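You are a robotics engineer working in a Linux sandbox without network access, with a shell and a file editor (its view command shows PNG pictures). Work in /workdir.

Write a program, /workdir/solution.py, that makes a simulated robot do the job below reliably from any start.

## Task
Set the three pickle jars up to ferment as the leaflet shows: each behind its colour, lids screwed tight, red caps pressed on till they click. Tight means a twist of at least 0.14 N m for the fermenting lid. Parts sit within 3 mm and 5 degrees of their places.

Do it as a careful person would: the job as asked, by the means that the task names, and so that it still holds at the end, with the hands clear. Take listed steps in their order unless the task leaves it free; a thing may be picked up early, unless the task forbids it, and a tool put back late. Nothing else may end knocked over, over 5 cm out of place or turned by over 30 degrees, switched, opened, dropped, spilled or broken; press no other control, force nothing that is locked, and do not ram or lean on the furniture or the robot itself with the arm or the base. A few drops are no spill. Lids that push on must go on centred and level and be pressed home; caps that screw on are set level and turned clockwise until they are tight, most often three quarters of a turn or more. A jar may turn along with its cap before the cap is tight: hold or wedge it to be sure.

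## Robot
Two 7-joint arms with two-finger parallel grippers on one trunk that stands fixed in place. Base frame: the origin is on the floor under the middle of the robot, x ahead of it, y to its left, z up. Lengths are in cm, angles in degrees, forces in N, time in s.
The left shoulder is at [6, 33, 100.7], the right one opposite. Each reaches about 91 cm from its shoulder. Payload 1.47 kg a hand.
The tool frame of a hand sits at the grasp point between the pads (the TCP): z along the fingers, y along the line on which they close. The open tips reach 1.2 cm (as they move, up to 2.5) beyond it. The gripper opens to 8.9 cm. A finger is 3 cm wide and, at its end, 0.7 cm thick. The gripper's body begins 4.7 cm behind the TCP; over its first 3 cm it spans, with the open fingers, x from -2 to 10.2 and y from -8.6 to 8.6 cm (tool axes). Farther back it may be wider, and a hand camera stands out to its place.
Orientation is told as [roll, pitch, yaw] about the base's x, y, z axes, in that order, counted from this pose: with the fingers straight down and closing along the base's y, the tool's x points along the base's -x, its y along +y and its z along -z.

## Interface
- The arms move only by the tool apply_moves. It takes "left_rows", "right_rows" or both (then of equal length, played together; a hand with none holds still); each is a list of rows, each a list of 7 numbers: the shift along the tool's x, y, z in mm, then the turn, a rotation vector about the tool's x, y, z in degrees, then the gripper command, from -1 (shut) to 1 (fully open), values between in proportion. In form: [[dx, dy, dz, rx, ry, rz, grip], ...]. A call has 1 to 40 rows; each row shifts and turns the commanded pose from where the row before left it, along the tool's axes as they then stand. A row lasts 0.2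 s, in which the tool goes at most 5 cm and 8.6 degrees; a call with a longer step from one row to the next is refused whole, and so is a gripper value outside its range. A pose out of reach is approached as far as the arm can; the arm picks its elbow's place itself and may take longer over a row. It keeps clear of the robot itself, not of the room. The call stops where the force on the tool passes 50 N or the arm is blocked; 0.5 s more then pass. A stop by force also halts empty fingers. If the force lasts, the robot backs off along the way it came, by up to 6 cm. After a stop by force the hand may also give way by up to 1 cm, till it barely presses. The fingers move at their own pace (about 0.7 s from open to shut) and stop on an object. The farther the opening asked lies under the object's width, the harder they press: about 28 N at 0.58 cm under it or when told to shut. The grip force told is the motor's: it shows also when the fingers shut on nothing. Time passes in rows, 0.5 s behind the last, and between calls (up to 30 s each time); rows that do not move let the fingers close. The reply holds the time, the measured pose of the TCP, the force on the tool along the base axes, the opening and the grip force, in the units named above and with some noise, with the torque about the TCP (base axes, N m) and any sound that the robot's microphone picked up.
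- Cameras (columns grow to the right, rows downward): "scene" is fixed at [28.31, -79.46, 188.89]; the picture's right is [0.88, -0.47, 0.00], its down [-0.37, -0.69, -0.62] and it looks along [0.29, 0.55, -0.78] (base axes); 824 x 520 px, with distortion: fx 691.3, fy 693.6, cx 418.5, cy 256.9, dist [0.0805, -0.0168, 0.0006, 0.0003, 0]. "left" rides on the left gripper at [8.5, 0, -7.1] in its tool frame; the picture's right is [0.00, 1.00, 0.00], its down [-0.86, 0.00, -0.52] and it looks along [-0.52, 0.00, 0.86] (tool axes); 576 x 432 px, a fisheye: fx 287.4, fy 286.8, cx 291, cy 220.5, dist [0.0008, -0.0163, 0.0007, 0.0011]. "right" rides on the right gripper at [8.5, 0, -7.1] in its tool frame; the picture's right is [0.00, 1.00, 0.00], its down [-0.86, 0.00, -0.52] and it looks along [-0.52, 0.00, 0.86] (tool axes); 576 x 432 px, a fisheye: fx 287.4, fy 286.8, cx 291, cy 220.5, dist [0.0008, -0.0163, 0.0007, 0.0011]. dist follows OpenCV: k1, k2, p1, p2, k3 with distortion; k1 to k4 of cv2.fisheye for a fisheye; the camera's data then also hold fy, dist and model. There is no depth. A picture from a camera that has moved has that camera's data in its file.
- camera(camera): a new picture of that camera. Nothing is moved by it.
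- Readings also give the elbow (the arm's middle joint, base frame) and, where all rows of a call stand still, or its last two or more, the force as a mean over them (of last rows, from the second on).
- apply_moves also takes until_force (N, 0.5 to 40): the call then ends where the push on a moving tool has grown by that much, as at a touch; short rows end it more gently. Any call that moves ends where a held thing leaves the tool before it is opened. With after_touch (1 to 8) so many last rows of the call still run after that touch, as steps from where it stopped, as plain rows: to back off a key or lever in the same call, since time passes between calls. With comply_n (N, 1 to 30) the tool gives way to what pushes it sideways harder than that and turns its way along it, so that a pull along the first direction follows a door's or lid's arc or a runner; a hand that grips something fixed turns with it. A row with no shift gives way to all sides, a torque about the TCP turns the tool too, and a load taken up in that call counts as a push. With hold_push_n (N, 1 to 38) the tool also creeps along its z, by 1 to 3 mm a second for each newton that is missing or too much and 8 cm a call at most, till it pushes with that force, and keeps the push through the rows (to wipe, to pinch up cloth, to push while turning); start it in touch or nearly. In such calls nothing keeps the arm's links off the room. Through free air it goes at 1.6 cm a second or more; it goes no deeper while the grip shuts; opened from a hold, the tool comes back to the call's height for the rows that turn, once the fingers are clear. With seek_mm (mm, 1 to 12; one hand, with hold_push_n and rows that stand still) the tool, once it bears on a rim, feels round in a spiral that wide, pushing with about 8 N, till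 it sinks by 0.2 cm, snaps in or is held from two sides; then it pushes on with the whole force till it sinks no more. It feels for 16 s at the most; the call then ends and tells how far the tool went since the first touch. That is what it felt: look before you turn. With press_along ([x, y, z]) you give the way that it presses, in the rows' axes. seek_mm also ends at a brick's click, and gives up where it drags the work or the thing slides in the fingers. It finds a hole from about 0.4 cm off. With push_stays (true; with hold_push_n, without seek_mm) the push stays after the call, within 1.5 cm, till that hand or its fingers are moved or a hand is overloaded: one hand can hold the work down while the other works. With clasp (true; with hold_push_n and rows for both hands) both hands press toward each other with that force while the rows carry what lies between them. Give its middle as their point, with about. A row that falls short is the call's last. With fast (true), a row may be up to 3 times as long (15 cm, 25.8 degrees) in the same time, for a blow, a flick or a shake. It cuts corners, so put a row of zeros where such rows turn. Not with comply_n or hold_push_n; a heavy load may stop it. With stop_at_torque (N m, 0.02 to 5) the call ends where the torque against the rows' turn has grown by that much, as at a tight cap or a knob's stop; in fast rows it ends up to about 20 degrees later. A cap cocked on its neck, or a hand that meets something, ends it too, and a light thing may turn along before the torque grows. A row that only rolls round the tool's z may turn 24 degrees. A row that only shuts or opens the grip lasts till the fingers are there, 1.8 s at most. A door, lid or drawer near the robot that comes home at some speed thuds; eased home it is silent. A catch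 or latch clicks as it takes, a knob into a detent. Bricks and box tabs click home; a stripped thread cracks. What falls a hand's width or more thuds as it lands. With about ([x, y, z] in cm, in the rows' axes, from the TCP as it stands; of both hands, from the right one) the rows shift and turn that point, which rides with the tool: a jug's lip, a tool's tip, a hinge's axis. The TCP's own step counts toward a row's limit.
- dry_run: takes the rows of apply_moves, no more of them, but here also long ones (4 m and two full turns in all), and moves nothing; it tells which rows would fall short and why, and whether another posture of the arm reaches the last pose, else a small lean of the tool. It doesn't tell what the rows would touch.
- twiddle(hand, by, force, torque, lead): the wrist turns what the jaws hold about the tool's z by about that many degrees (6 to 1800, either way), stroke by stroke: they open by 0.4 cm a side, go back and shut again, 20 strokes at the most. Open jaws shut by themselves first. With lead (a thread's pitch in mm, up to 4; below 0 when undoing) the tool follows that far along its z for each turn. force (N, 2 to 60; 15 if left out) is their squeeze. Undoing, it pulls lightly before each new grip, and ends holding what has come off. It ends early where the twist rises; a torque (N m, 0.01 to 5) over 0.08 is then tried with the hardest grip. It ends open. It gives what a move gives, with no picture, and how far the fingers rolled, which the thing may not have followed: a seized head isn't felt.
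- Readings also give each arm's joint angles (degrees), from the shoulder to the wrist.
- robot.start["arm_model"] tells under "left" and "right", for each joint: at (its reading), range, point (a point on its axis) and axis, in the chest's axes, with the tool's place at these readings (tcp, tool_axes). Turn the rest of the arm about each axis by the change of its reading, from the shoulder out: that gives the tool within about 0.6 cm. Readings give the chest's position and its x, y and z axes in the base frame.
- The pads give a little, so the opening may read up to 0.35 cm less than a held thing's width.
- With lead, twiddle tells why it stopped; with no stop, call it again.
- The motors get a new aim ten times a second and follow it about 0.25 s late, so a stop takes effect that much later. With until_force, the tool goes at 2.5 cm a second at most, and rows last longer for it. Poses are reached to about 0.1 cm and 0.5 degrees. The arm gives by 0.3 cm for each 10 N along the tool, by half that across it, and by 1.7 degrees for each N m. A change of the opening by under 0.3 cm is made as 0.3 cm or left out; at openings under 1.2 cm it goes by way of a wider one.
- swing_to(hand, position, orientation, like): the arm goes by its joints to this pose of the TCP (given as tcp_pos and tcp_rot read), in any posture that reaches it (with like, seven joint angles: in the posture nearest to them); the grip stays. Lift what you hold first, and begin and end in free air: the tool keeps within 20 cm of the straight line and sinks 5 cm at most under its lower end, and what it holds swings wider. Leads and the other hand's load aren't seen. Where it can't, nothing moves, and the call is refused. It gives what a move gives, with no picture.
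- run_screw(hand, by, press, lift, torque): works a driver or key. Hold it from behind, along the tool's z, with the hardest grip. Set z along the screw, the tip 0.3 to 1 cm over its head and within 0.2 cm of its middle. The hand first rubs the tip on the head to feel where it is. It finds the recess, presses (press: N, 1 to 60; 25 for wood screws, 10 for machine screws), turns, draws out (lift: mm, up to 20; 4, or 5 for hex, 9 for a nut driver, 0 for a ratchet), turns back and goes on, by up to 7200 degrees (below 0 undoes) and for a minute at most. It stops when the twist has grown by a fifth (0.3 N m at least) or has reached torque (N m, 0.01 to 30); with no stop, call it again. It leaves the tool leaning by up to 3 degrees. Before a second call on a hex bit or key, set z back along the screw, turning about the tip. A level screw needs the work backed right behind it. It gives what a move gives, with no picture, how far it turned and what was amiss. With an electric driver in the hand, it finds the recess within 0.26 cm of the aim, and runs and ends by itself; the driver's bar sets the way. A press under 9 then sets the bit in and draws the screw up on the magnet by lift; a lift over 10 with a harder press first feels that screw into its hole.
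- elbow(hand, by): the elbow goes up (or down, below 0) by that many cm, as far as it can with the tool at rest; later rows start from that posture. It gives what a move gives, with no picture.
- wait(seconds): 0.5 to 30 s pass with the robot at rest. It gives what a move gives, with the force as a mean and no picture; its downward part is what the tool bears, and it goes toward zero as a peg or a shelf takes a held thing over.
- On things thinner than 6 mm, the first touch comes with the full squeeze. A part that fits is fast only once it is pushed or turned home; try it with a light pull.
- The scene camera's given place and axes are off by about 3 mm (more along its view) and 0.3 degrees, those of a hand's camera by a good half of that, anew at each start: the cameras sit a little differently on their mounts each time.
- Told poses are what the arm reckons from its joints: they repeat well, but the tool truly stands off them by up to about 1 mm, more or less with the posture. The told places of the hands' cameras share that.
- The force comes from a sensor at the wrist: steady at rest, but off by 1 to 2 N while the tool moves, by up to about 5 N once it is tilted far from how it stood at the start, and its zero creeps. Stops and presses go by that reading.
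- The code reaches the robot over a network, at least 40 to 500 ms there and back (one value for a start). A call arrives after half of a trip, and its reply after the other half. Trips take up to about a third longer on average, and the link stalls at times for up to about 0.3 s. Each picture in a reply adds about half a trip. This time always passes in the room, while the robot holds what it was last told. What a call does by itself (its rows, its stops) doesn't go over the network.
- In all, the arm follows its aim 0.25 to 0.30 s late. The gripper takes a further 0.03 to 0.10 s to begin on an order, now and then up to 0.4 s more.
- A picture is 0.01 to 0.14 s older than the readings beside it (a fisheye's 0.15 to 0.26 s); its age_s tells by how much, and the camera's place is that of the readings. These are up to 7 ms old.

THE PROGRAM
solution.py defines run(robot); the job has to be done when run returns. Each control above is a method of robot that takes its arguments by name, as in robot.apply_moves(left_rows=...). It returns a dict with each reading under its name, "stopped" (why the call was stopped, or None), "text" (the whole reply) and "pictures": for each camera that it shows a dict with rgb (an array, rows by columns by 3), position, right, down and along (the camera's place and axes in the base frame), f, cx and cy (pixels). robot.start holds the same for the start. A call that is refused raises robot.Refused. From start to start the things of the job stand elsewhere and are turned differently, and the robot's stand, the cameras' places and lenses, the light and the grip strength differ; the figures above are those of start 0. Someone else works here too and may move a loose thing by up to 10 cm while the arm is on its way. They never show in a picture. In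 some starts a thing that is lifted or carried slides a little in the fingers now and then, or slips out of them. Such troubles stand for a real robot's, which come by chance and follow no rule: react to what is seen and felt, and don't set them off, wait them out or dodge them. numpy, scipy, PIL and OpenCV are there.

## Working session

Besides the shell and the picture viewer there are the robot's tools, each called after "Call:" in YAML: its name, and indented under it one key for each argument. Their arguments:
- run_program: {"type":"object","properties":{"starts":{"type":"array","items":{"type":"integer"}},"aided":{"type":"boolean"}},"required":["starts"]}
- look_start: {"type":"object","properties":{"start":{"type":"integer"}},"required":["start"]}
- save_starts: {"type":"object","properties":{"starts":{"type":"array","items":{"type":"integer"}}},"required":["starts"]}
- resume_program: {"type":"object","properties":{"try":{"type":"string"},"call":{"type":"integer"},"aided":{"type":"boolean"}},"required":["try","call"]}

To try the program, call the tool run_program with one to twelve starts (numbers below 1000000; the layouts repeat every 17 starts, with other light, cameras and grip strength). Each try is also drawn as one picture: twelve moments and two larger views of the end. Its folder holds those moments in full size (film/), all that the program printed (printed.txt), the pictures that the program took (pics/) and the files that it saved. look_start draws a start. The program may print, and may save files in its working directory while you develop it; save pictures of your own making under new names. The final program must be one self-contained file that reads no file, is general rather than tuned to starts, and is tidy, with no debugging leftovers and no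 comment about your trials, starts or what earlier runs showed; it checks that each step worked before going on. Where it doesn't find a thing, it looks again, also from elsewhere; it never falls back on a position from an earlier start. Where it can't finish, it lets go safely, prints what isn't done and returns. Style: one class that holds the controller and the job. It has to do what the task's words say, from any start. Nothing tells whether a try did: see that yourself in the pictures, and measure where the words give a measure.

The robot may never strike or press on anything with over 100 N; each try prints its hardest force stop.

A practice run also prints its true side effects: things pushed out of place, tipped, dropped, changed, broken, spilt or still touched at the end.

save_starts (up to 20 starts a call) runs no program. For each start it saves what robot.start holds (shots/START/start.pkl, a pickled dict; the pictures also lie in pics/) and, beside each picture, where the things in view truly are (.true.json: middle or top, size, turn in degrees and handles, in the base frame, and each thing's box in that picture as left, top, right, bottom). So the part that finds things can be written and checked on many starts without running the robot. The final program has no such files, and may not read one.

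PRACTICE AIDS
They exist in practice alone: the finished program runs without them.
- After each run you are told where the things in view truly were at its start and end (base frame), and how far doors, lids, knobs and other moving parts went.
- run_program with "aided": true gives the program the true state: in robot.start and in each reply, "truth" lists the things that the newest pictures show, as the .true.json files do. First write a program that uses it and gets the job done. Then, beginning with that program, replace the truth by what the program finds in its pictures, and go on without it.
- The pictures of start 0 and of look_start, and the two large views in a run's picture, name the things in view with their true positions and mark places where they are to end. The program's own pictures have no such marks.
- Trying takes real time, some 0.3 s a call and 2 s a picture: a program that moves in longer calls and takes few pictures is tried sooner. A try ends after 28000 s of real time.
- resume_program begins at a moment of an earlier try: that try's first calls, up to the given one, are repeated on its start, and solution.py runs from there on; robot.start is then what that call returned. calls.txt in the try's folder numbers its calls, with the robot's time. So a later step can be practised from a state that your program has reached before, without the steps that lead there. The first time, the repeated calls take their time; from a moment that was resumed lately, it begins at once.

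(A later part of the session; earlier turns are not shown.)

Call:
run_program:
  starts: [276,277,278,279,280,281,282,283,284,285,286,287]

```text
start 276: the program ran to its end; ended at 1571 s after 737 calls; force stops 0; side effects: none; picture: runs/038_start276/film.png
truly, at the start (base frame, cm): jar stand middle [68.5, -3.0, 75.7], turned -90.0 degrees; red cabbage jar middle [76.9, 18.2, 80.0], turned -81.0 degrees; airlock middle [79.5, -1.5, 78.7], turned 12.0 degrees; airlock float middle [62.4, -36.7, 76.8], turned -95.0 degrees; carrot jar middle [73.4, 34.7, 80.0], turned 99.0 degrees; airlock middle [55.1, -33.1, 78.7], turned 60.0 degrees; airlock float middle [68.7, -30.8, 76.8], turned -88.0 degrees; gherkin jar middle [75.4, 27.3, 80.0], turned -81.0 degrees; airlock middle [85.9, -29.6, 78.7], turned -164.0 degrees; airlock float middle [52.8, -39.6, 75.8], turned 137.0 degrees; fermenting lid middle [62.1, 34.5, 76.3], turned -81.0 degrees; dust cap middle [60.9, -23.6, 75.7], turned -88.0 degrees; fermenting lid middle [61.6, 27.1, 76.3], turned 101.0 degrees; dust cap middle [62.3, -30.7, 75.7], turned -13.0 degrees; fermenting lid middle [65.0, 16.3, 76.3], turned -81.0 degrees; dust cap middle [60.3, -42.5, 75.7], turned -118.0 degrees
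truly, at the end (base frame, cm): jar stand middle [68.5, -3.0, 75.7], turned -90.0 degrees; red cabbage jar middle [69.8, 5.2, 80.0], turned -93.0 degrees; airlock middle [69.7, -11.2, 89.2], turned -4.0 degrees; airlock float middle [69.6, 5.1, 90.8], turned -67.0 degrees; carrot jar middle [69.7, -3.0, 80.0], turned -92.0 degrees; airlock middle [69.7, -3.0, 89.2], turned 87.0 degrees; airlock float middle [69.5, -2.8, 90.8], turned -45.0 degrees; gherkin jar middle [69.7, -11.2, 80.0], turned -93.0 degrees; airlock middle [69.7, 5.2, 89.2], turned 166.0 degrees; airlock float middle [69.7, -11.2, 90.8], turned 168.0 degrees; fermenting lid middle [69.8, 5.2, 85.0], turned 157.0 degrees; dust cap middle [69.7, 5.2, 93.5], turned -73.0 degrees; fermenting lid middle [69.7, -3.0, 85.0], turned 42.0 degrees; dust cap middle [69.7, -11.2, 93.5], turned 31.0 degrees; fermenting lid middle [69.7, -11.2, 85.0], turned -98.0 degrees; dust cap middle [69.7, -3.0, 93.5], turned -75.0 degrees
Trouble: the left hand was stopped on its way: stopped in row 6 (left hand): the force on the tool changed by as much as was asked; the commanded pose now lies on the row's line, as far along as the tool got
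Trouble: the jar has slipped
Trouble: the lid is not where it was
All three jars are set up.

start 277: the program ran to its end; ended at 1199 s after 558 calls; force stops 0; side effects: none; picture: runs/038_start277/film.png
truly, at the start (base frame, cm): jar stand middle [71.9, 6.7, 75.7], turned -88.0 degrees; red cabbage jar middle [72.8, 26.8, 80.0], turned -92.0 degrees; airlock middle [55.3, 2.7, 78.7], turned -76.0 degrees; airlock float middle [53.3, -12.9, 75.8], turned -96.0 degrees; carrot jar middle [71.6, 47.0, 80.0], turned 136.0 degrees; airlock middle [61.9, -40.7, 78.7], turned 56.0 degrees; airlock float middle [70.6, -25.1, 76.8], turned -87.0 degrees; gherkin jar middle [73.4, 35.0, 80.0], turned 105.0 degrees; airlock middle [79.3, -39.7, 78.7], turned -1.0 degrees; airlock float middle [55.3, -3.3, 75.8], turned -90.0 degrees; fermenting lid middle [61.4, 45.7, 76.3], turned -92.0 degrees; dust cap middle [62.7, -18.0, 75.7], turned -87.0 degrees; fermenting lid middle [61.1, 36.5, 76.3], turned -92.0 degrees; dust cap middle [63.1, -25.5, 75.7], turned -87.0 degrees; fermenting lid middle [61.9, 25.7, 76.3], turned 167.0 degrees; dust cap middle [63.5, -33.0, 75.7], turned -87.0 degrees
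truly, at the end (base frame, cm): jar stand middle [72.0, 6.6, 75.7], turned -88.0 degrees; red cabbage jar middle [72.9, 14.9, 80.0], turned -90.0 degrees; airlock middle [72.9, 14.8, 89.2], turned -34.0 degrees; airlock float middle [73.0, 6.7, 90.8], turned -69.0 degrees; carrot jar middle [73.2, 6.7, 80.0], turned -91.0 degrees; airlock middle [73.5, -1.5, 89.2], turned 101.0 degrees; airlock float middle [73.3, -1.6, 90.8], turned -55.0 degrees; gherkin jar middle [73.4, -1.5, 80.0], turned -90.0 degrees; airlock middle [73.2, 6.7, 89.2], turned 75.0 degrees; airlock float middle [72.7, 15.0, 90.8], turned 35.0 degrees; fermenting lid middle [73.4, -1.5, 85.0], turned -154.0 degrees; dust cap middle [73.2, 6.7, 93.5], turned -56.0 degrees; fermenting lid middle [73.2, 6.7, 85.0], turned -125.0 degrees; dust cap middle [72.9, 14.8, 93.5], turned -53.0 degrees; fermenting lid middle [72.9, 14.9, 85.0], turned 104.0 degrees; dust cap middle [73.5, -1.5, 93.5], turned -29.0 degrees
All three jars are set up.

start 278: the program ran to its end; ended at 1369 s after 604 calls; force stops 0; side effects: none; picture: runs/038_start278/film.png
truly, at the start (base frame, cm): jar stand middle [68.0, 16.2, 75.7], turned -92.0 degrees; red cabbage jar middle [75.2, 35.9, 80.0], turned -88.0 degrees; airlock middle [85.9, -7.8, 75.7], turned -62.0 degrees; airlock float middle [60.6, -29.4, 75.8], turned 75.0 degrees; carrot jar middle [74.7, 54.2, 80.0], turned -88.0 degrees; airlock middle [51.9, -9.3, 78.7], turned 76.0 degrees; airlock float middle [68.5, -12.0, 76.8], turned -90.0 degrees; gherkin jar middle [74.9, 45.1, 80.0], turned -88.0 degrees; airlock middle [55.2, 2.1, 78.7], turned -67.0 degrees; airlock float middle [84.0, -25.2, 75.8], turned -157.0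 degrees; fermenting lid middle [62.7, 53.9, 76.3], turned -88.0 degrees; dust cap middle [61.0, -4.5, 75.7], turned -90.0 degrees; fermenting lid middle [62.9, 44.7, 76.3], turned -88.0 degrees; dust cap middle [61.0, -12.0, 75.7], turned -90.0 degrees; fermenting lid middle [63.2, 35.5, 76.3], turned -88.0 degrees; dust cap middle [62.1, -18.2, 75.7], turned -36.0 degrees
truly, at the end (base frame, cm): jar stand middle [68.0, 16.2, 75.7], turned -93.0 degrees; red cabbage jar middle [69.6, 24.3, 80.0], turned -95.0 degrees; airlock middle [68.8, 7.9, 89.2], turned -135.0 degrees; airlock float middle [68.9, 7.8, 90.8], turned 101.0 degrees; carrot jar middle [69.2, 16.1, 80.0], turned -95.0 degrees; airlock middle [69.2, 16.1, 89.2], turned 106.0 degrees; airlock float middle [69.6, 24.4, 90.8], turned -76.0 degrees; gherkin jar middle [68.8, 7.9, 80.0], turned -93.0 degrees; airlock middle [69.5, 24.3, 89.2], turned -52.0 degrees; airlock float middle [69.2, 16.1, 90.8], turned -115.0 degrees; fermenting lid middle [68.8, 7.9, 85.0], turned -159.0 degrees; dust cap middle [69.2, 16.1, 93.5], turned -53.0 degrees; fermenting lid middle [69.6, 24.3, 85.0], turned 164.0 degrees; dust cap middle [69.5, 24.3, 93.5], turned -45.0 degrees; fermenting lid middle [69.2, 16.1, 85.0], turned 164.0 degrees; dust cap middle [68.8, 7.9, 93.5], turned -7.0 degrees
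Trouble: the lid is not where it was
All three jars are set up.

start 279: the program ran to its end; ended at 1267 s after 591 calls; force stops 0; side effects: none; picture: runs/038_start279/film.png
truly, at the start (base frame, cm): jar stand middle [66.9, 12.7, 75.7], turned -92.0 degrees; red cabbage jar middle [71.9, 33.8, 80.0], turned 176.0 degrees; airlock middle [55.1, 6.9, 78.7], turned -65.0 degrees; airlock float middle [67.6, -32.2, 75.8], turned 83.0 degrees; carrot jar middle [73.8, 50.8, 80.0], turned -90.0 degrees; airlock middle [69.6, -4.8, 76.7], turned 79.0 degrees; airlock float middle [68.5, -17.0, 76.8], turned -90.0 degrees; gherkin jar middle [73.8, 41.6, 80.0], turned -90.0 degrees; airlock middle [71.3, -11.4, 76.7], turned -39.0 degrees; airlock float middle [54.6, -21.7, 75.8], turned -79.0 degrees; fermenting lid middle [60.8, 52.6, 76.3], turned -65.0 degrees; dust cap middle [61.0, -9.5, 75.7], turned -90.0 degrees; fermenting lid middle [63.7, 43.3, 76.3], turned -116.0 degrees; dust cap middle [61.0, -17.0, 75.7], turned -90.0 degrees; fermenting lid middle [61.7, 32.4, 76.3], turned -90.0 degrees; dust cap middle [62.7, -23.9, 75.7], turned -90.0 degrees
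truly, at the end (base frame, cm): jar stand middle [66.9, 12.7, 75.7], turned -92.0 degrees; red cabbage jar middle [68.4, 20.8, 80.0], turned -94.0 degrees; airlock middle [68.4, 20.8, 89.2], turned -49.0 degrees; airlock float middle [67.7, 4.3, 90.8], turned 108.0 degrees; carrot jar middle [68.1, 12.7, 80.0], turned -94.0 degrees; airlock middle [68.1, 12.7, 89.2], turned 89.0 degrees; airlock float middle [68.0, 12.7, 90.8], turned -75.0 degrees; gherkin jar middle [67.9, 4.5, 80.0], turned -94.0 degrees; airlock middle [67.8, 4.5, 89.2], turned 120.0 degrees; airlock float middle [68.4, 20.8, 90.8], turned -45.0 degrees; fermenting lid middle [68.1, 12.7, 85.0], turned -141.0 degrees; dust cap middle [68.4, 20.8, 93.5], turned -54.0 degrees; fermenting lid middle [68.4, 20.8, 85.0], turned 166.0 degrees; dust cap middle [68.1, 12.7, 93.5], turned -59.0 degrees; fermenting lid middle [67.9, 4.5, 85.0], turned -152.0 degrees; dust cap middle [67.8, 4.5, 93.5], turned -75.0 degrees
Trouble: the float is not where it was
All three jars are set up.

start 280: the program ran to its end; ended at 1247 s after 538 calls; force stops 0; side effects: none; picture: runs/038_start280/film.png
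truly, at the start (base frame, cm): jar stand middle [69.3, 11.5, 75.7], turned -85.0 degrees; red cabbage jar middle [73.7, 30.4, 80.0], turned -149.0 degrees; airlock middle [55.1, 8.0, 78.7], turned 145.0 degrees; airlock float middle [54.4, -4.0, 75.8], turned 134.0 degrees; carrot jar middle [73.9, 50.7, 80.0], turned -94.0 degrees; airlock middle [87.6, -24.1, 75.7], turned 118.0 degrees; airlock float middle [68.5, -17.0, 76.8], turned -90.0 degrees; gherkin jar middle [75.0, 42.6, 80.0], turned 113.0 degrees; airlock middle [55.3, -9.2, 78.7], turned 67.0 degrees; airlock float middle [84.6, -8.1, 75.8], turned -54.0 degrees; fermenting lid middle [61.9, 51.5, 76.3], turned -94.0 degrees; dust cap middle [61.0, -9.5, 75.7], turned -90.0 degrees; fermenting lid middle [61.3, 42.3, 76.3], turned -94.0 degrees; dust cap middle [61.0, -17.0, 75.7], turned -90.0 degrees; fermenting lid middle [60.7, 33.1, 76.3], turned -94.0 degrees; dust cap middle [61.9, -33.1, 74.7], turned 149.0 degrees
truly, at the end (base frame, cm): jar stand middle [69.2, 11.5, 75.7], turned -85.0 degrees; red cabbage jar middle [69.7, 19.8, 80.0], turned -87.0 degrees; airlock middle [70.4, 11.7, 89.2], turned 161.0 degrees; airlock float middle [69.6, 19.8, 90.8], turned 142.0 degrees; carrot jar middle [70.4, 11.7, 80.0], turned -87.0 degrees; airlock middle [71.2, 3.5, 89.2], turned 157.0 degrees; airlock float middle [71.1, 3.4, 90.8], turned -81.0 degrees; gherkin jar middle [71.2, 3.5, 80.0], turned -87.0 degrees; airlock middle [69.7, 19.8, 89.2], turned 95.0 degrees; airlock float middle [70.4, 11.6, 90.8], turned -43.0 degrees; fermenting lid middle [71.2, 3.5, 85.0], turned -153.0 degrees; dust cap middle [69.7, 19.8, 93.5], turned -48.0 degrees; fermenting lid middle [70.4, 11.7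, 85.0], turned 173.0 degrees; dust cap middle [70.4, 11.7, 93.5], turned -57.0 degrees; fermenting lid middle [69.7, 19.8, 85.0], turned -171.0 degrees; dust cap middle [71.2, 3.5, 93.5], turned -89.0 degrees
All three jars are set up.

start 281: the program ran to its end; ended at 1319 s after 576 calls; force stops 0; side effects: none; picture: runs/038_start281/film.png
truly, at the start (base frame, cm): jar stand middle [66.8, 7.6, 75.7], turned -90.0 degrees; red cabbage jar middle [76.2, 26.5, 80.0], turned 42.0 degrees; airlock middle [66.5, -37.5, 78.7], turned 30.0 degrees; airlock float middle [52.4, 5.4, 75.8], turned -147.0 degrees; carrot jar middle [73.7, 45.8, 80.0], turned -85.0 degrees; airlock middle [83.4, -34.2, 78.7], turned 16.0 degrees; airlock float middle [68.0, -23.3, 76.8], turned -92.0 degrees; gherkin jar middle [74.5, 36.6, 80.0], turned -85.0 degrees; airlock middle [81.3, -10.2, 78.7], turned 76.0 degrees; airlock float middle [81.9, -27.9, 75.0], turned -90.0 degrees; fermenting lid middle [61.7, 44.8, 76.3], turned -85.0 degrees; dust cap middle [60.7, -15.6, 75.7], turned -92.0 degrees; fermenting lid middle [62.5, 35.6, 76.3], turned -85.0 degrees; dust cap middle [61.6, -21.8, 75.7], turned 85.0 degrees; fermenting lid middle [63.3, 26.5, 76.3], turned -85.0 degrees; dust cap middle [59.2, -35.7, 75.7], turned 112.0 degrees
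truly, at the end (base frame, cm): jar stand middle [66.8, 7.6, 75.7], turned -90.0 degrees; red cabbage jar middle [68.0, 15.9, 80.0], turned -92.0 degrees; airlock middle [68.0, 7.7, 89.2], turned 61.0 degrees; airlock float middle [68.0, 15.9, 90.8], turned -130.0 degrees; carrot jar middle [68.0, 7.6, 80.0], turned -92.0 degrees; airlock middle [68.0, 15.9, 89.2], turned -14.0 degrees; airlock float middle [68.0, -0.6, 90.8], turned -79.0 degrees; gherkin jar middle [68.0, -0.5, 80.0], turned -92.0 degrees; airlock middle [68.0, -0.6, 89.2], turned 91.0 degrees; airlock float middle [68.0, 7.6, 90.8], turned -131.0 degrees; fermenting lid middle [68.0, 7.6, 85.0], turned -149.0 degrees; dust cap middle [68.0, 7.7, 93.5], turned -31.0 degrees; fermenting lid middle [68.0, 15.9, 85.0], turned -103.0 degrees; dust cap middle [68.0, 15.9, 93.5], turned 116.0 degrees; fermenting lid middle [68.0, -0.5, 85.0], turned -104.0 degrees; dust cap middle [68.0, -0.6, 93.5], turned 142.0 degrees
Trouble: the lid is not where it was
All three jars are set up.

start 282: the program ran to its end; ended at 1440 s after 645 calls; force stops 0; side effects: none; picture: runs/038_start282/film.png
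truly, at the start (base frame, cm): jar stand middle [68.5, 2.0, 75.7], turned -90.0 degrees; red cabbage jar middle [75.0, 22.0, 80.0], turned 130.0 degrees; airlock middle [82.5, -2.6, 78.7], turned 92.0 degrees; airlock float middle [51.1, 4.7, 75.8], turned 39.0 degrees; carrot jar middle [75.2, 40.5, 80.0], turned -87.0 degrees; airlock middle [80.4, -8.7, 78.7], turned 54.0 degrees; airlock float middle [67.1, -26.5, 76.8], turned -93.0 degrees; gherkin jar middle [75.7, 31.3, 80.0], turned -87.0 degrees; airlock middle [81.3, -25.8, 78.7], turned 75.0 degrees; airlock float middle [59.0, -13.3, 76.8], turned 20.0 degrees; fermenting lid middle [61.1, 41.0, 76.3], turned 34.0 degrees; dust cap middle [59.9, -18.6, 75.7], turned -93.0 degrees; fermenting lid middle [63.7, 30.7, 76.3], turned -87.0 degrees; dust cap middle [59.6, -26.1, 75.7], turned -93.0 degrees; fermenting lid middle [62.4, 21.2, 76.3], turned 46.0 degrees; dust cap middle [60.4, -44.0, 74.7], turned 33.0 degrees
truly, at the end (base frame, cm): jar stand middle [68.5, 2.0, 75.7], turned -90.0 degrees; red cabbage jar middle [69.7, 10.3, 80.0], turned -90.0 degrees; airlock middle [69.7, -6.2, 89.2], turned 63.0 degrees; airlock float middle [69.6, 10.3, 90.8], turned 70.0 degrees; carrot jar middle [69.7, 2.0, 80.0], turned -93.0 degrees; airlock middle [69.7, 2.0, 89.2], turned 9.0 degrees; airlock float middle [69.7, -6.2, 90.8], turned -64.0 degrees; gherkin jar middle [69.7, -6.2, 80.0], turned -92.0 degrees; airlock middle [69.7, 10.3, 89.2], turned 108.0 degrees; airlock float middle [69.6, 2.1, 90.8], turned 38.0 degrees; fermenting lid middle [69.7, 10.3, 85.0], turned -42.0 degrees; dust cap middle [69.7, 10.3, 93.5], turned -58.0 degrees; fermenting lid middle [69.7, 2.0, 85.0], turned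 -134.0 degrees; dust cap middle [69.7, -6.2, 93.5], turned -33.0 degrees; fermenting lid middle [69.7, -6.2, 85.0], turned 15.0 degrees; dust cap middle [69.7, 2.0, 93.5], turned 123.0 degrees
All three jars are set up.

start 283: the program ran to its end; ended at 1105 s after 515 calls; force stops 0; side effects: none; picture: runs/038_start283/film.png
truly, at the start (base frame, cm): jar stand middle [66.7, 6.1, 75.7], turned -96.0 degrees; red cabbage jar middle [72.7, 27.4, 80.0], turned -176.0 degrees; airlock middle [79.8, -0.3, 78.7], turned -63.0 degrees; airlock float middle [52.1, 12.8, 75.8], turned 168.0 degrees; carrot jar middle [72.9, 46.3, 80.0], turned -85.0 degrees; airlock middle [82.2, -8.3, 78.7], turned -87.0 degrees; airlock float middle [70.7, -22.2, 76.8], turned -89.0 degrees; gherkin jar middle [73.7, 37.1, 80.0], turned -85.0 degrees; airlock middle [84.6, -22.5, 75.7], turned -47.0 degrees; airlock float middle [53.2, -17.1, 75.8], turned 123.0 degrees; fermenting lid middle [58.3, 46.5, 76.3], turned 65.0 degrees; dust cap middle [65.0, -11.6, 75.7], turned -155.0 degrees; fermenting lid middle [61.8, 36.0, 76.3], turned -85.0 degrees; dust cap middle [63.2, -22.3, 75.7], turned -89.0 degrees; fermenting lid middle [62.6, 26.9, 76.3], turned -85.0 degrees; dust cap middle [63.5, -36.8, 75.3], turned -176.0 degrees
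truly, at the end (base frame, cm): jar stand middle [66.7, 6.1, 75.7], turned -96.0 degrees; red cabbage jar middle [68.9, 14.1, 80.0], turned -98.0 degrees; airlock middle [67.0, -2.2, 89.2], turned -92.0 degrees; airlock float middle [68.8, 14.1, 90.8], turned -177.0 degrees; carrot jar middle [67.9, 6.0, 80.0], turned -99.0 degrees; airlock middle [67.9, 6.0, 89.2], turned -86.0 degrees; airlock float middle [66.9, -2.1, 90.8], turned -81.0 degrees; gherkin jar middle [67.0, -2.2, 80.0], turned -99.0 degrees; airlock middle [68.9, 14.1, 89.2], turned -30.0 degrees; airlock float middle [67.9, 6.0, 90.8], turned 130.0 degrees; fermenting lid middle [67.0, -2.2, 85.0], turned -13.0 degrees; dust cap middle [67.9, 6.0, 93.5], turned -155.0 degrees; fermenting lid middle [68.9, 14.1, 85.0], turned -113.0 degrees; dust cap middle [68.9, 14.1, 93.5], turned -59.0 degrees; fermenting lid middle [67.9, 6.0, 85.0], turned -147.0 degrees; dust cap middle [67.0, -2.2, 93.5], turned -55.0 degrees
All three jars are set up.

start 284: the program ran to its end; ended at 1370 s after 668 calls; force stops 0; side effects: none; picture: runs/038_start284/film.png
truly, at the start (base frame, cm): jar stand middle [68.7, 6.0, 75.7], turned -93.0 degrees; red cabbage jar middle [75.0, 29.3, 80.0], turned -78.0 degrees; airlock middle [54.3, -22.8, 78.7], turned 81.0 degrees; airlock float middle [73.3, -33.4, 76.8], turned 57.0 degrees; carrot jar middle [71.1, 47.2, 80.0], turned -78.0 degrees; airlock middle [79.1, 0.0, 78.7], turned 170.0 degrees; airlock float middle [68.5, -22.0, 76.8], turned -90.0 degrees; gherkin jar middle [73.0, 38.3, 80.0], turned -78.0 degrees; airlock middle [58.0, -38.1, 78.7], turned -30.0 degrees; airlock float middle [52.4, -2.2, 75.8], turned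 148.0 degrees; fermenting lid middle [59.4, 44.7, 76.3], turned -78.0 degrees; dust cap middle [61.0, -14.5, 75.7], turned -90.0 degrees; fermenting lid middle [62.3, 36.5, 76.3], turned 66.0 degrees; dust cap middle [61.0, -22.0, 75.7], turned -90.0 degrees; fermenting lid middle [63.2, 26.7, 76.3], turned -78.0 degrees; dust cap middle [61.0, -29.5, 75.7], turned -90.0 degrees
truly, at the end (base frame, cm): jar stand middle [68.8, 6.0, 75.7], turned -94.0 degrees; red cabbage jar middle [70.5, 14.2, 80.0], turned -96.0 degrees; airlock middle [69.5, -2.3, 89.2], turned 96.0 degrees; airlock float middle [69.9, 5.8, 90.8], turned 89.0 degrees; carrot jar middle [70.0, 6.0, 80.0], turned -96.0 degrees; airlock middle [70.4, 14.2, 89.2], turned -175.0 degrees; airlock float middle [69.3, -2.4, 90.8], turned -80.0 degrees; gherkin jar middle [69.5, -2.2, 80.0], turned -96.0 degrees; airlock middle [69.9, 6.0, 89.2], turned 30.0 degrees; airlock float middle [70.4, 14.2, 90.8], turned 161.0 degrees; fermenting lid middle [70.0, 6.0, 85.0], turned -108.0 degrees; dust cap middle [69.9, 6.0, 93.5], turned -61.0 degrees; fermenting lid middle [69.5, -2.2, 85.0], turned 9.0 degrees; dust cap middle [70.4, 14.2, 93.5], turned 27.0 degrees; fermenting lid middle [70.5, 14.2, 85.0], turned -140.0 degrees; dust cap middle [69.5, -2.3, 93.5], turned -30.0 degrees
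Trouble: the left hand was stopped on its way: stopped in row 3 (left hand): the force on the tool changed by as much as was asked; the commanded pose now lies on the row's line, as far along as the tool got
Trouble: the left hand was stopped on its way: stopped in row 9 (left hand): the held thing left the tool; the commanded pose is now the measured one
All three jars are set up.

start 285: the program ran to its end; ended at 1323 s after 544 calls; force stops 0; side effects: none; picture: runs/038_start285/film.png
truly, at the start (base frame, cm): jar stand middle [71.9, 7.7, 75.7], turned -103.0 degrees; red cabbage jar middle [74.8, 27.0, 80.0], turned -90.0 degrees; airlock middle [54.5, -5.3, 78.7], turned 11.0 degrees; airlock float middle [66.1, -11.5, 76.8], turned 86.0 degrees; carrot jar middle [74.8, 45.4, 80.0], turned -90.0 degrees; airlock middle [55.4, -28.3, 78.7], turned 4.0 degrees; airlock float middle [69.3, -24.5, 76.8], turned -93.0 degrees; gherkin jar middle [74.8, 36.2, 80.0], turned -90.0 degrees; airlock middle [51.6, -18.5, 78.7], turned 15.0 degrees; airlock float middle [73.8, -14.1, 76.8], turned -174.0 degrees; fermenting lid middle [62.8, 45.4, 76.3], turned -90.0 degrees; dust cap middle [62.1, -16.7, 75.7], turned -93.0 degrees; fermenting lid middle [62.8, 36.2, 76.3], turned -90.0 degrees; dust cap middle [61.8, -24.2, 75.7], turned -93.0 degrees; fermenting lid middle [62.8, 27.0, 76.3], turned -90.0 degrees; dust cap middle [60.0, -36.2, 75.7], turned 73.0 degrees
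truly, at the end (base frame, cm): jar stand middle [71.9, 7.7, 75.7], turned -103.0 degrees; red cabbage jar middle [75.0, 15.4, 80.0], turned -106.0 degrees; airlock middle [71.2, -0.6, 89.2], turned 27.0 degrees; airlock float middle [75.0, 15.4, 90.8], turned 98.0 degrees; carrot jar middle [73.1, 7.4, 80.0], turned -104.0 degrees; airlock middle [74.9, 15.4, 89.2], turned 33.0 degrees; airlock float middle [71.3, -0.5, 90.8], turned -78.0 degrees; gherkin jar middle [71.3, -0.6, 80.0], turned -106.0 degrees; airlock middle [73.1, 7.4, 89.2], turned 42.0 degrees; airlock float middle [73.0, 7.4, 90.8], turned -176.0 degrees; fermenting lid middle [71.3, -0.6, 85.0], turned -168.0 degrees; dust cap middle [74.9, 15.4, 93.5], turned -48.0 degrees; fermenting lid middle [73.1, 7.4, 85.0], turned -121.0 degrees; dust cap middle [73.1, 7.4, 93.5], turned -67.0 degrees; fermenting lid middle [75.0, 15.4, 85.0], turned -77.0 degrees; dust cap middle [71.2, -0.6, 93.5], turned 103.0 degrees
All three jars are set up.

start 286: the program ran to its end; ended at 1343 s after 545 calls; force stops 0; side effects: none; picture: runs/038_start286/film.png
truly, at the start (base frame, cm): jar stand middle [69.0, 1.2, 75.7], turned -99.0 degrees; red cabbage jar middle [71.6, 22.2, 80.0], turned 103.0 degrees; airlock middle [64.5, -18.3, 76.7], turned -2.0 degrees; airlock float middle [52.5, -7.1, 75.8], turned 70.0 degrees; carrot jar middle [74.7, 39.1, 80.0], turned -95.0 degrees; airlock middle [84.2, -35.5, 78.7], turned -61.0 degrees; airlock float middle [68.5, -27.0, 76.8], turned -90.0 degrees; gherkin jar middle [73.9, 29.9, 80.0], turned -95.0 degrees; airlock middle [82.9, -19.0, 78.7], turned 71.0 degrees; airlock float middle [70.1, -44.1, 75.8], turned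 11.0 degrees; fermenting lid middle [62.7, 40.1, 76.3], turned -95.0 degrees; dust cap middle [61.6, -20.6, 75.7], turned 29.0 degrees; fermenting lid middle [63.1, 30.9, 76.3], turned -168.0 degrees; dust cap middle [61.0, -27.0, 75.7], turned -90.0 degrees; fermenting lid middle [60.0, 20.8, 76.3], turned 103.0 degrees; dust cap middle [61.6, -33.4, 75.7], turned -142.0 degrees
truly, at the end (base frame, cm): jar stand middle [69.0, 1.3, 75.7], turned -99.0 degrees; red cabbage jar middle [71.6, 9.2, 80.0], turned -101.0 degrees; airlock middle [68.9, -7.0, 89.2], turned -1.0 degrees; airlock float middle [71.6, 9.2, 90.8], turned 98.0 degrees; carrot jar middle [70.2, 1.1, 80.0], turned -101.0 degrees; airlock middle [70.2, 1.1, 89.2], turned -30.0 degrees; airlock float middle [68.9, -7.1, 90.8], turned -74.0 degrees; gherkin jar middle [68.9, -7.0, 80.0], turned -102.0 degrees; airlock middle [71.6, 9.2, 89.2], turned 70.0 degrees; airlock float middle [70.1, 1.1, 90.8], turned 49.0 degrees; fermenting lid middle [70.2, 1.1, 85.0], turned -157.0 degrees; dust cap middle [71.6, 9.2, 93.5], turned 59.0 degrees; fermenting lid middle [71.6, 9.2, 85.0], turned -154.0 degrees; dust cap middle [70.2, 1.1, 93.5], turned -1.0 degrees; fermenting lid middle [68.9, -7.0, 85.0], turned 56.0 degrees; dust cap middle [68.9, -7.0, 93.5], turned -66.0 degrees
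Trouble: the jar did not come up
All three jars are set up.

start 287: the program ran to its end; ended at 1144 s after 527 calls; force stops 0; side effects: none; picture: runs/038_start287/film.png
truly, at the start (base frame, cm): jar stand middle [67.8, 6.2, 75.7], turned -90.0 degrees; red cabbage jar middle [71.9, 26.5, 80.0], turned 108.0 degrees; airlock middle [79.6, -9.0, 78.7], turned 177.0 degrees; airlock float middle [54.0, -31.2, 75.8], turned 43.0 degrees; carrot jar middle [78.9, 43.7, 80.0], turned -69.0 degrees; airlock middle [57.1, -7.9, 78.7], turned -115.0 degrees; airlock float middle [69.3, -22.9, 76.8], turned -90.0 degrees; gherkin jar middle [75.5, 35.4, 80.0], turned -102.0 degrees; airlock middle [72.1, -14.4, 76.7], turned -162.0 degrees; airlock float middle [84.7, -6.3, 75.8], turned 25.0 degrees; fermenting lid middle [65.6, 46.9, 76.3], turned -102.0 degrees; dust cap middle [63.4, -13.9, 75.7], turned -85.0 degrees; fermenting lid middle [63.8, 37.8, 76.3], turned -102.0 degrees; dust cap middle [63.4, -23.1, 75.7], turned -97.0 degrees; fermenting lid middle [61.9, 28.8, 76.3], turned -102.0 degrees; dust cap middle [64.2, -36.7, 75.5], turned -40.0 degrees
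truly, at the end (base frame, cm): jar stand middle [67.8, 6.2, 75.7], turned -90.0 degrees; red cabbage jar middle [69.0, 14.4, 80.0], turned -93.0 degrees; airlock middle [69.0, 6.2, 89.2], turned 162.0 degrees; airlock float middle [69.0, 14.5, 90.8], turned 96.0 degrees; carrot jar middle [69.0, 6.2, 80.0], turned -93.0 degrees; airlock middle [69.0, 14.4, 89.2], turned -85.0 degrees; airlock float middle [68.9, -2.1, 90.8], turned -81.0 degrees; gherkin jar middle [69.0, -2.0, 80.0], turned -93.0 degrees; airlock middle [69.0, -2.0, 89.2], turned 141.0 degrees; airlock float middle [69.0, 6.4, 90.8], turned 24.0 degrees; fermenting lid middle [69.0, -2.0, 85.0], turned -179.0 degrees; dust cap middle [69.0, 14.4, 93.5], turned -53.0 degrees; fermenting lid middle [69.0, 6.2, 85.0], turned 165.0 degrees; dust cap middle [69.0, -2.0, 93.5], turned -82.0 degrees; fermenting lid middle [69.0, 14.4, 85.0], turned 161.0 degrees; dust cap middle [69.0, 6.2, 93.5], turned 77.0 degrees
All three jars are set up.
```

View /workdir/runs/038_start276/film.png

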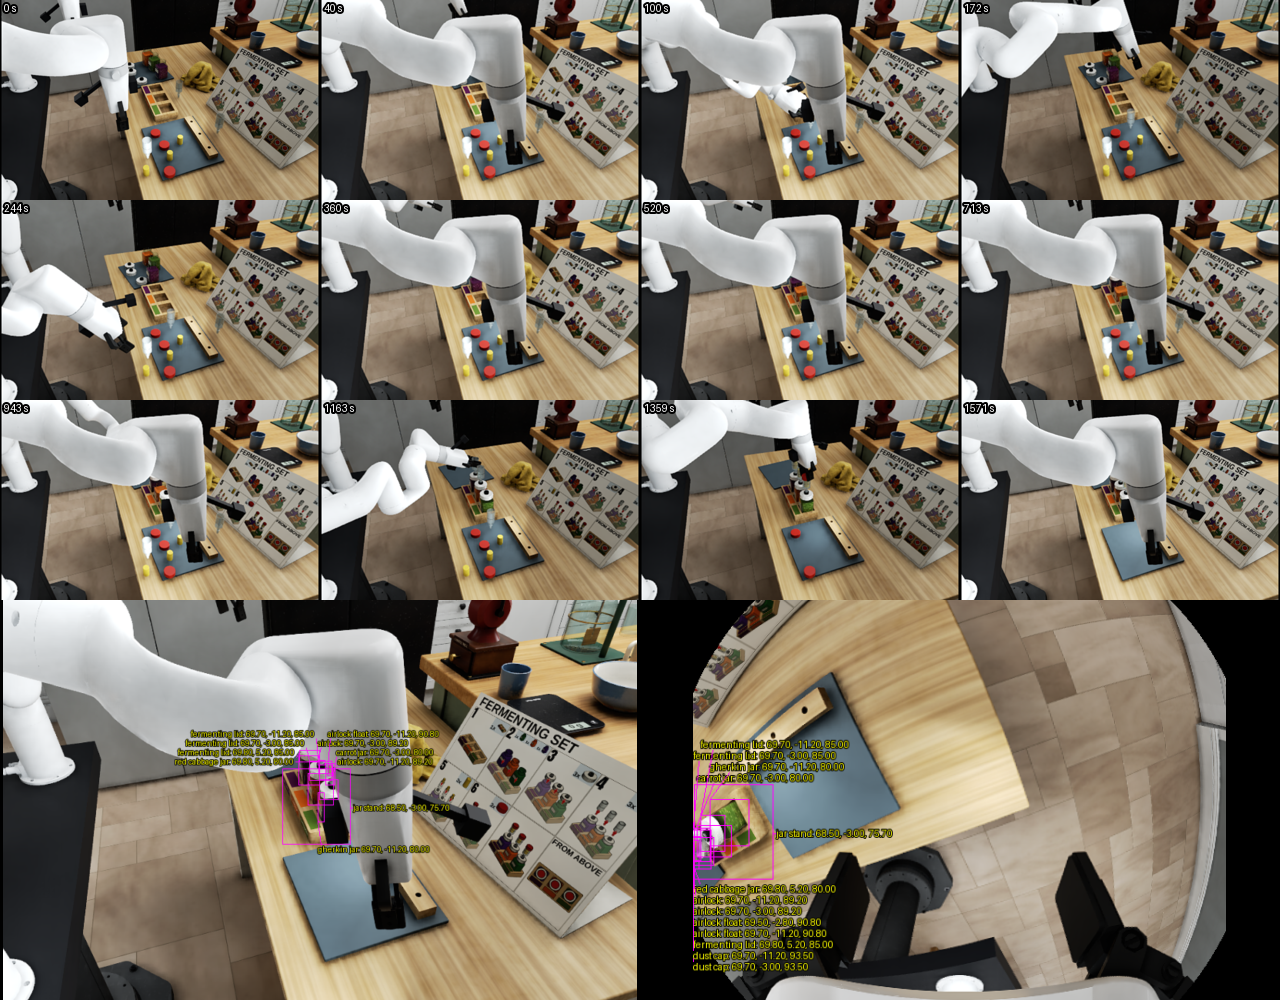

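```bash
cd /workdir && ls runs/038_start276 && ls runs/038_start276/pics | wc -l && head -5 runs/038_start276/calls.txt && for r in 276 284 286; do echo == $r; cat runs/038_start$r/printed.txt; grep -n -i "stop\|left the tool\|thud" runs/038_start$r/calls.txt | cut -c1-220 | head -20; done
```

```text
calls.txt
film
film.png
pics
printed.txt
solution.py
354
1 3.5 s swing_to
2 7.4 s swing_to
3 11.0 s apply_moves
4 11.1 s camera
5 14.4 s apply_moves
== 276
Trouble: the left hand was stopped on its way: stopped in row 6 (left hand): the force on the tool changed by as much as was asked; the commanded pose now lies on the row's line, as far along as the tool got
Trouble: the jar has slipped
Trouble: the lid is not where it was
All three jars are set up.
== 284
Trouble: the left hand was stopped on its way: stopped in row 3 (left hand): the force on the tool changed by as much as was asked; the commanded pose now lies on the row's line, as far along as the tool got
Trouble: the left hand was stopped on its way: stopped in row 9 (left hand): the held thing left the tool; the commanded pose is now the measured one
All three jars are set up.
== 286
Trouble: the jar did not come up
All three jars are set up.
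```

```bash
cd /workdir && grep -n "^class \|^def \|    def " solution.py | sed -n '40,200p' | awk -F'(' '{print $1}' | tr '\n' ' '
```

```text
384:def fit_pose 407:def agreement 421:def plane_points 426:def plane_average 442:def plane_edges 444:    def falls 459:def candidates 490:def fit_resting 510:def right_colour 527:def spine 533:def overlaps 549:def search 565:def label_contrast 580:def face_label 587:def end_shade 596:def open_end_down 605:def cloth_heaps 607:    def yellow 614:def disc 618:def fit_widely 628:def confirm 636:def fit_held 643:    def fits 671:def solids 673:    def drum 691:def height_maps 706:def below 712:def depths 718:def hand_points 726:def tool_at 735:def wrist_frame 743:def posture 749:def bends_back 756:def reaches_bent_back 761:def pose_cost 787:def hold 793:    def pad_extent 803:def tool_pose 808:def grasp_pose 813:def ways_to_hold 824:def grasps 842:def best_move 860:def spun 873:def leg 885:def tracks 887:    def slid 899:def route 913:def roof 933:def seat 940:def bearer 946:def obstacles 952:def others 956:def obstacles_at_its_turn 962:def open_colours 967:def seat_maps 974:def move_to_seat 984:def free_spots 1002:def move_aside 1009:def move_to_free_place 1040:def nearest_rest 1053:def lowest_cost 1057:def make_way 1071:def next_move 1098:def best_stroke 1117:def best_press 1129:def read_stack 1139:def float_offset 1153:def find_loose 1164:def read_scene 1216:class Fermenter: 1219:    def __init__ 1234:    def pose 1238:    def force 1241:    def joints 1244:    def rows_through 1255:    def play 1266:    def move 1273:    def fell_short 1276:    def shift 1280:    def jaws 1285:    def travel 1298:    def style 1303:    def hand_cloud 1308:    def fly 1322:    def is_off 1326:    def trim 1335:    def swing 1345:    def raised 1347: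        def lowest 1356:    def swing_by_stops 1365:    def park 1380:    def is_flipped 1384:    def rest 1388:    def unwind 1396:    def snapshot 1400:    def look 1403:    def sweep 1425:    def look_at_stand 1434:    def survey 1452:    def still_holds 1455:    def look_with_load 1462:    def past_load 1466:    def load 1473:    def close_on 1480:    def pick 1502:    def lift 1508:    def carry 1511:    def lower 1517:    def let_go 1526:    def land 1536:    def set_down 1544:    def put_away 1564:    def measure_top 1579:    def vantage 1593:    def line_up 1608:    def insert 1624:    def press 1638:    def clicked 1641:    def seat_part 1662:    def twist 1667:    def turn_tight 1677:    def tighten 1683:        def at 1714:    def press_cap 1732:    def sway 1746:    def undone 1752:    def step 1773:    def free_hands 1781:    def inspect 1798:    def run 1817:def run 
```

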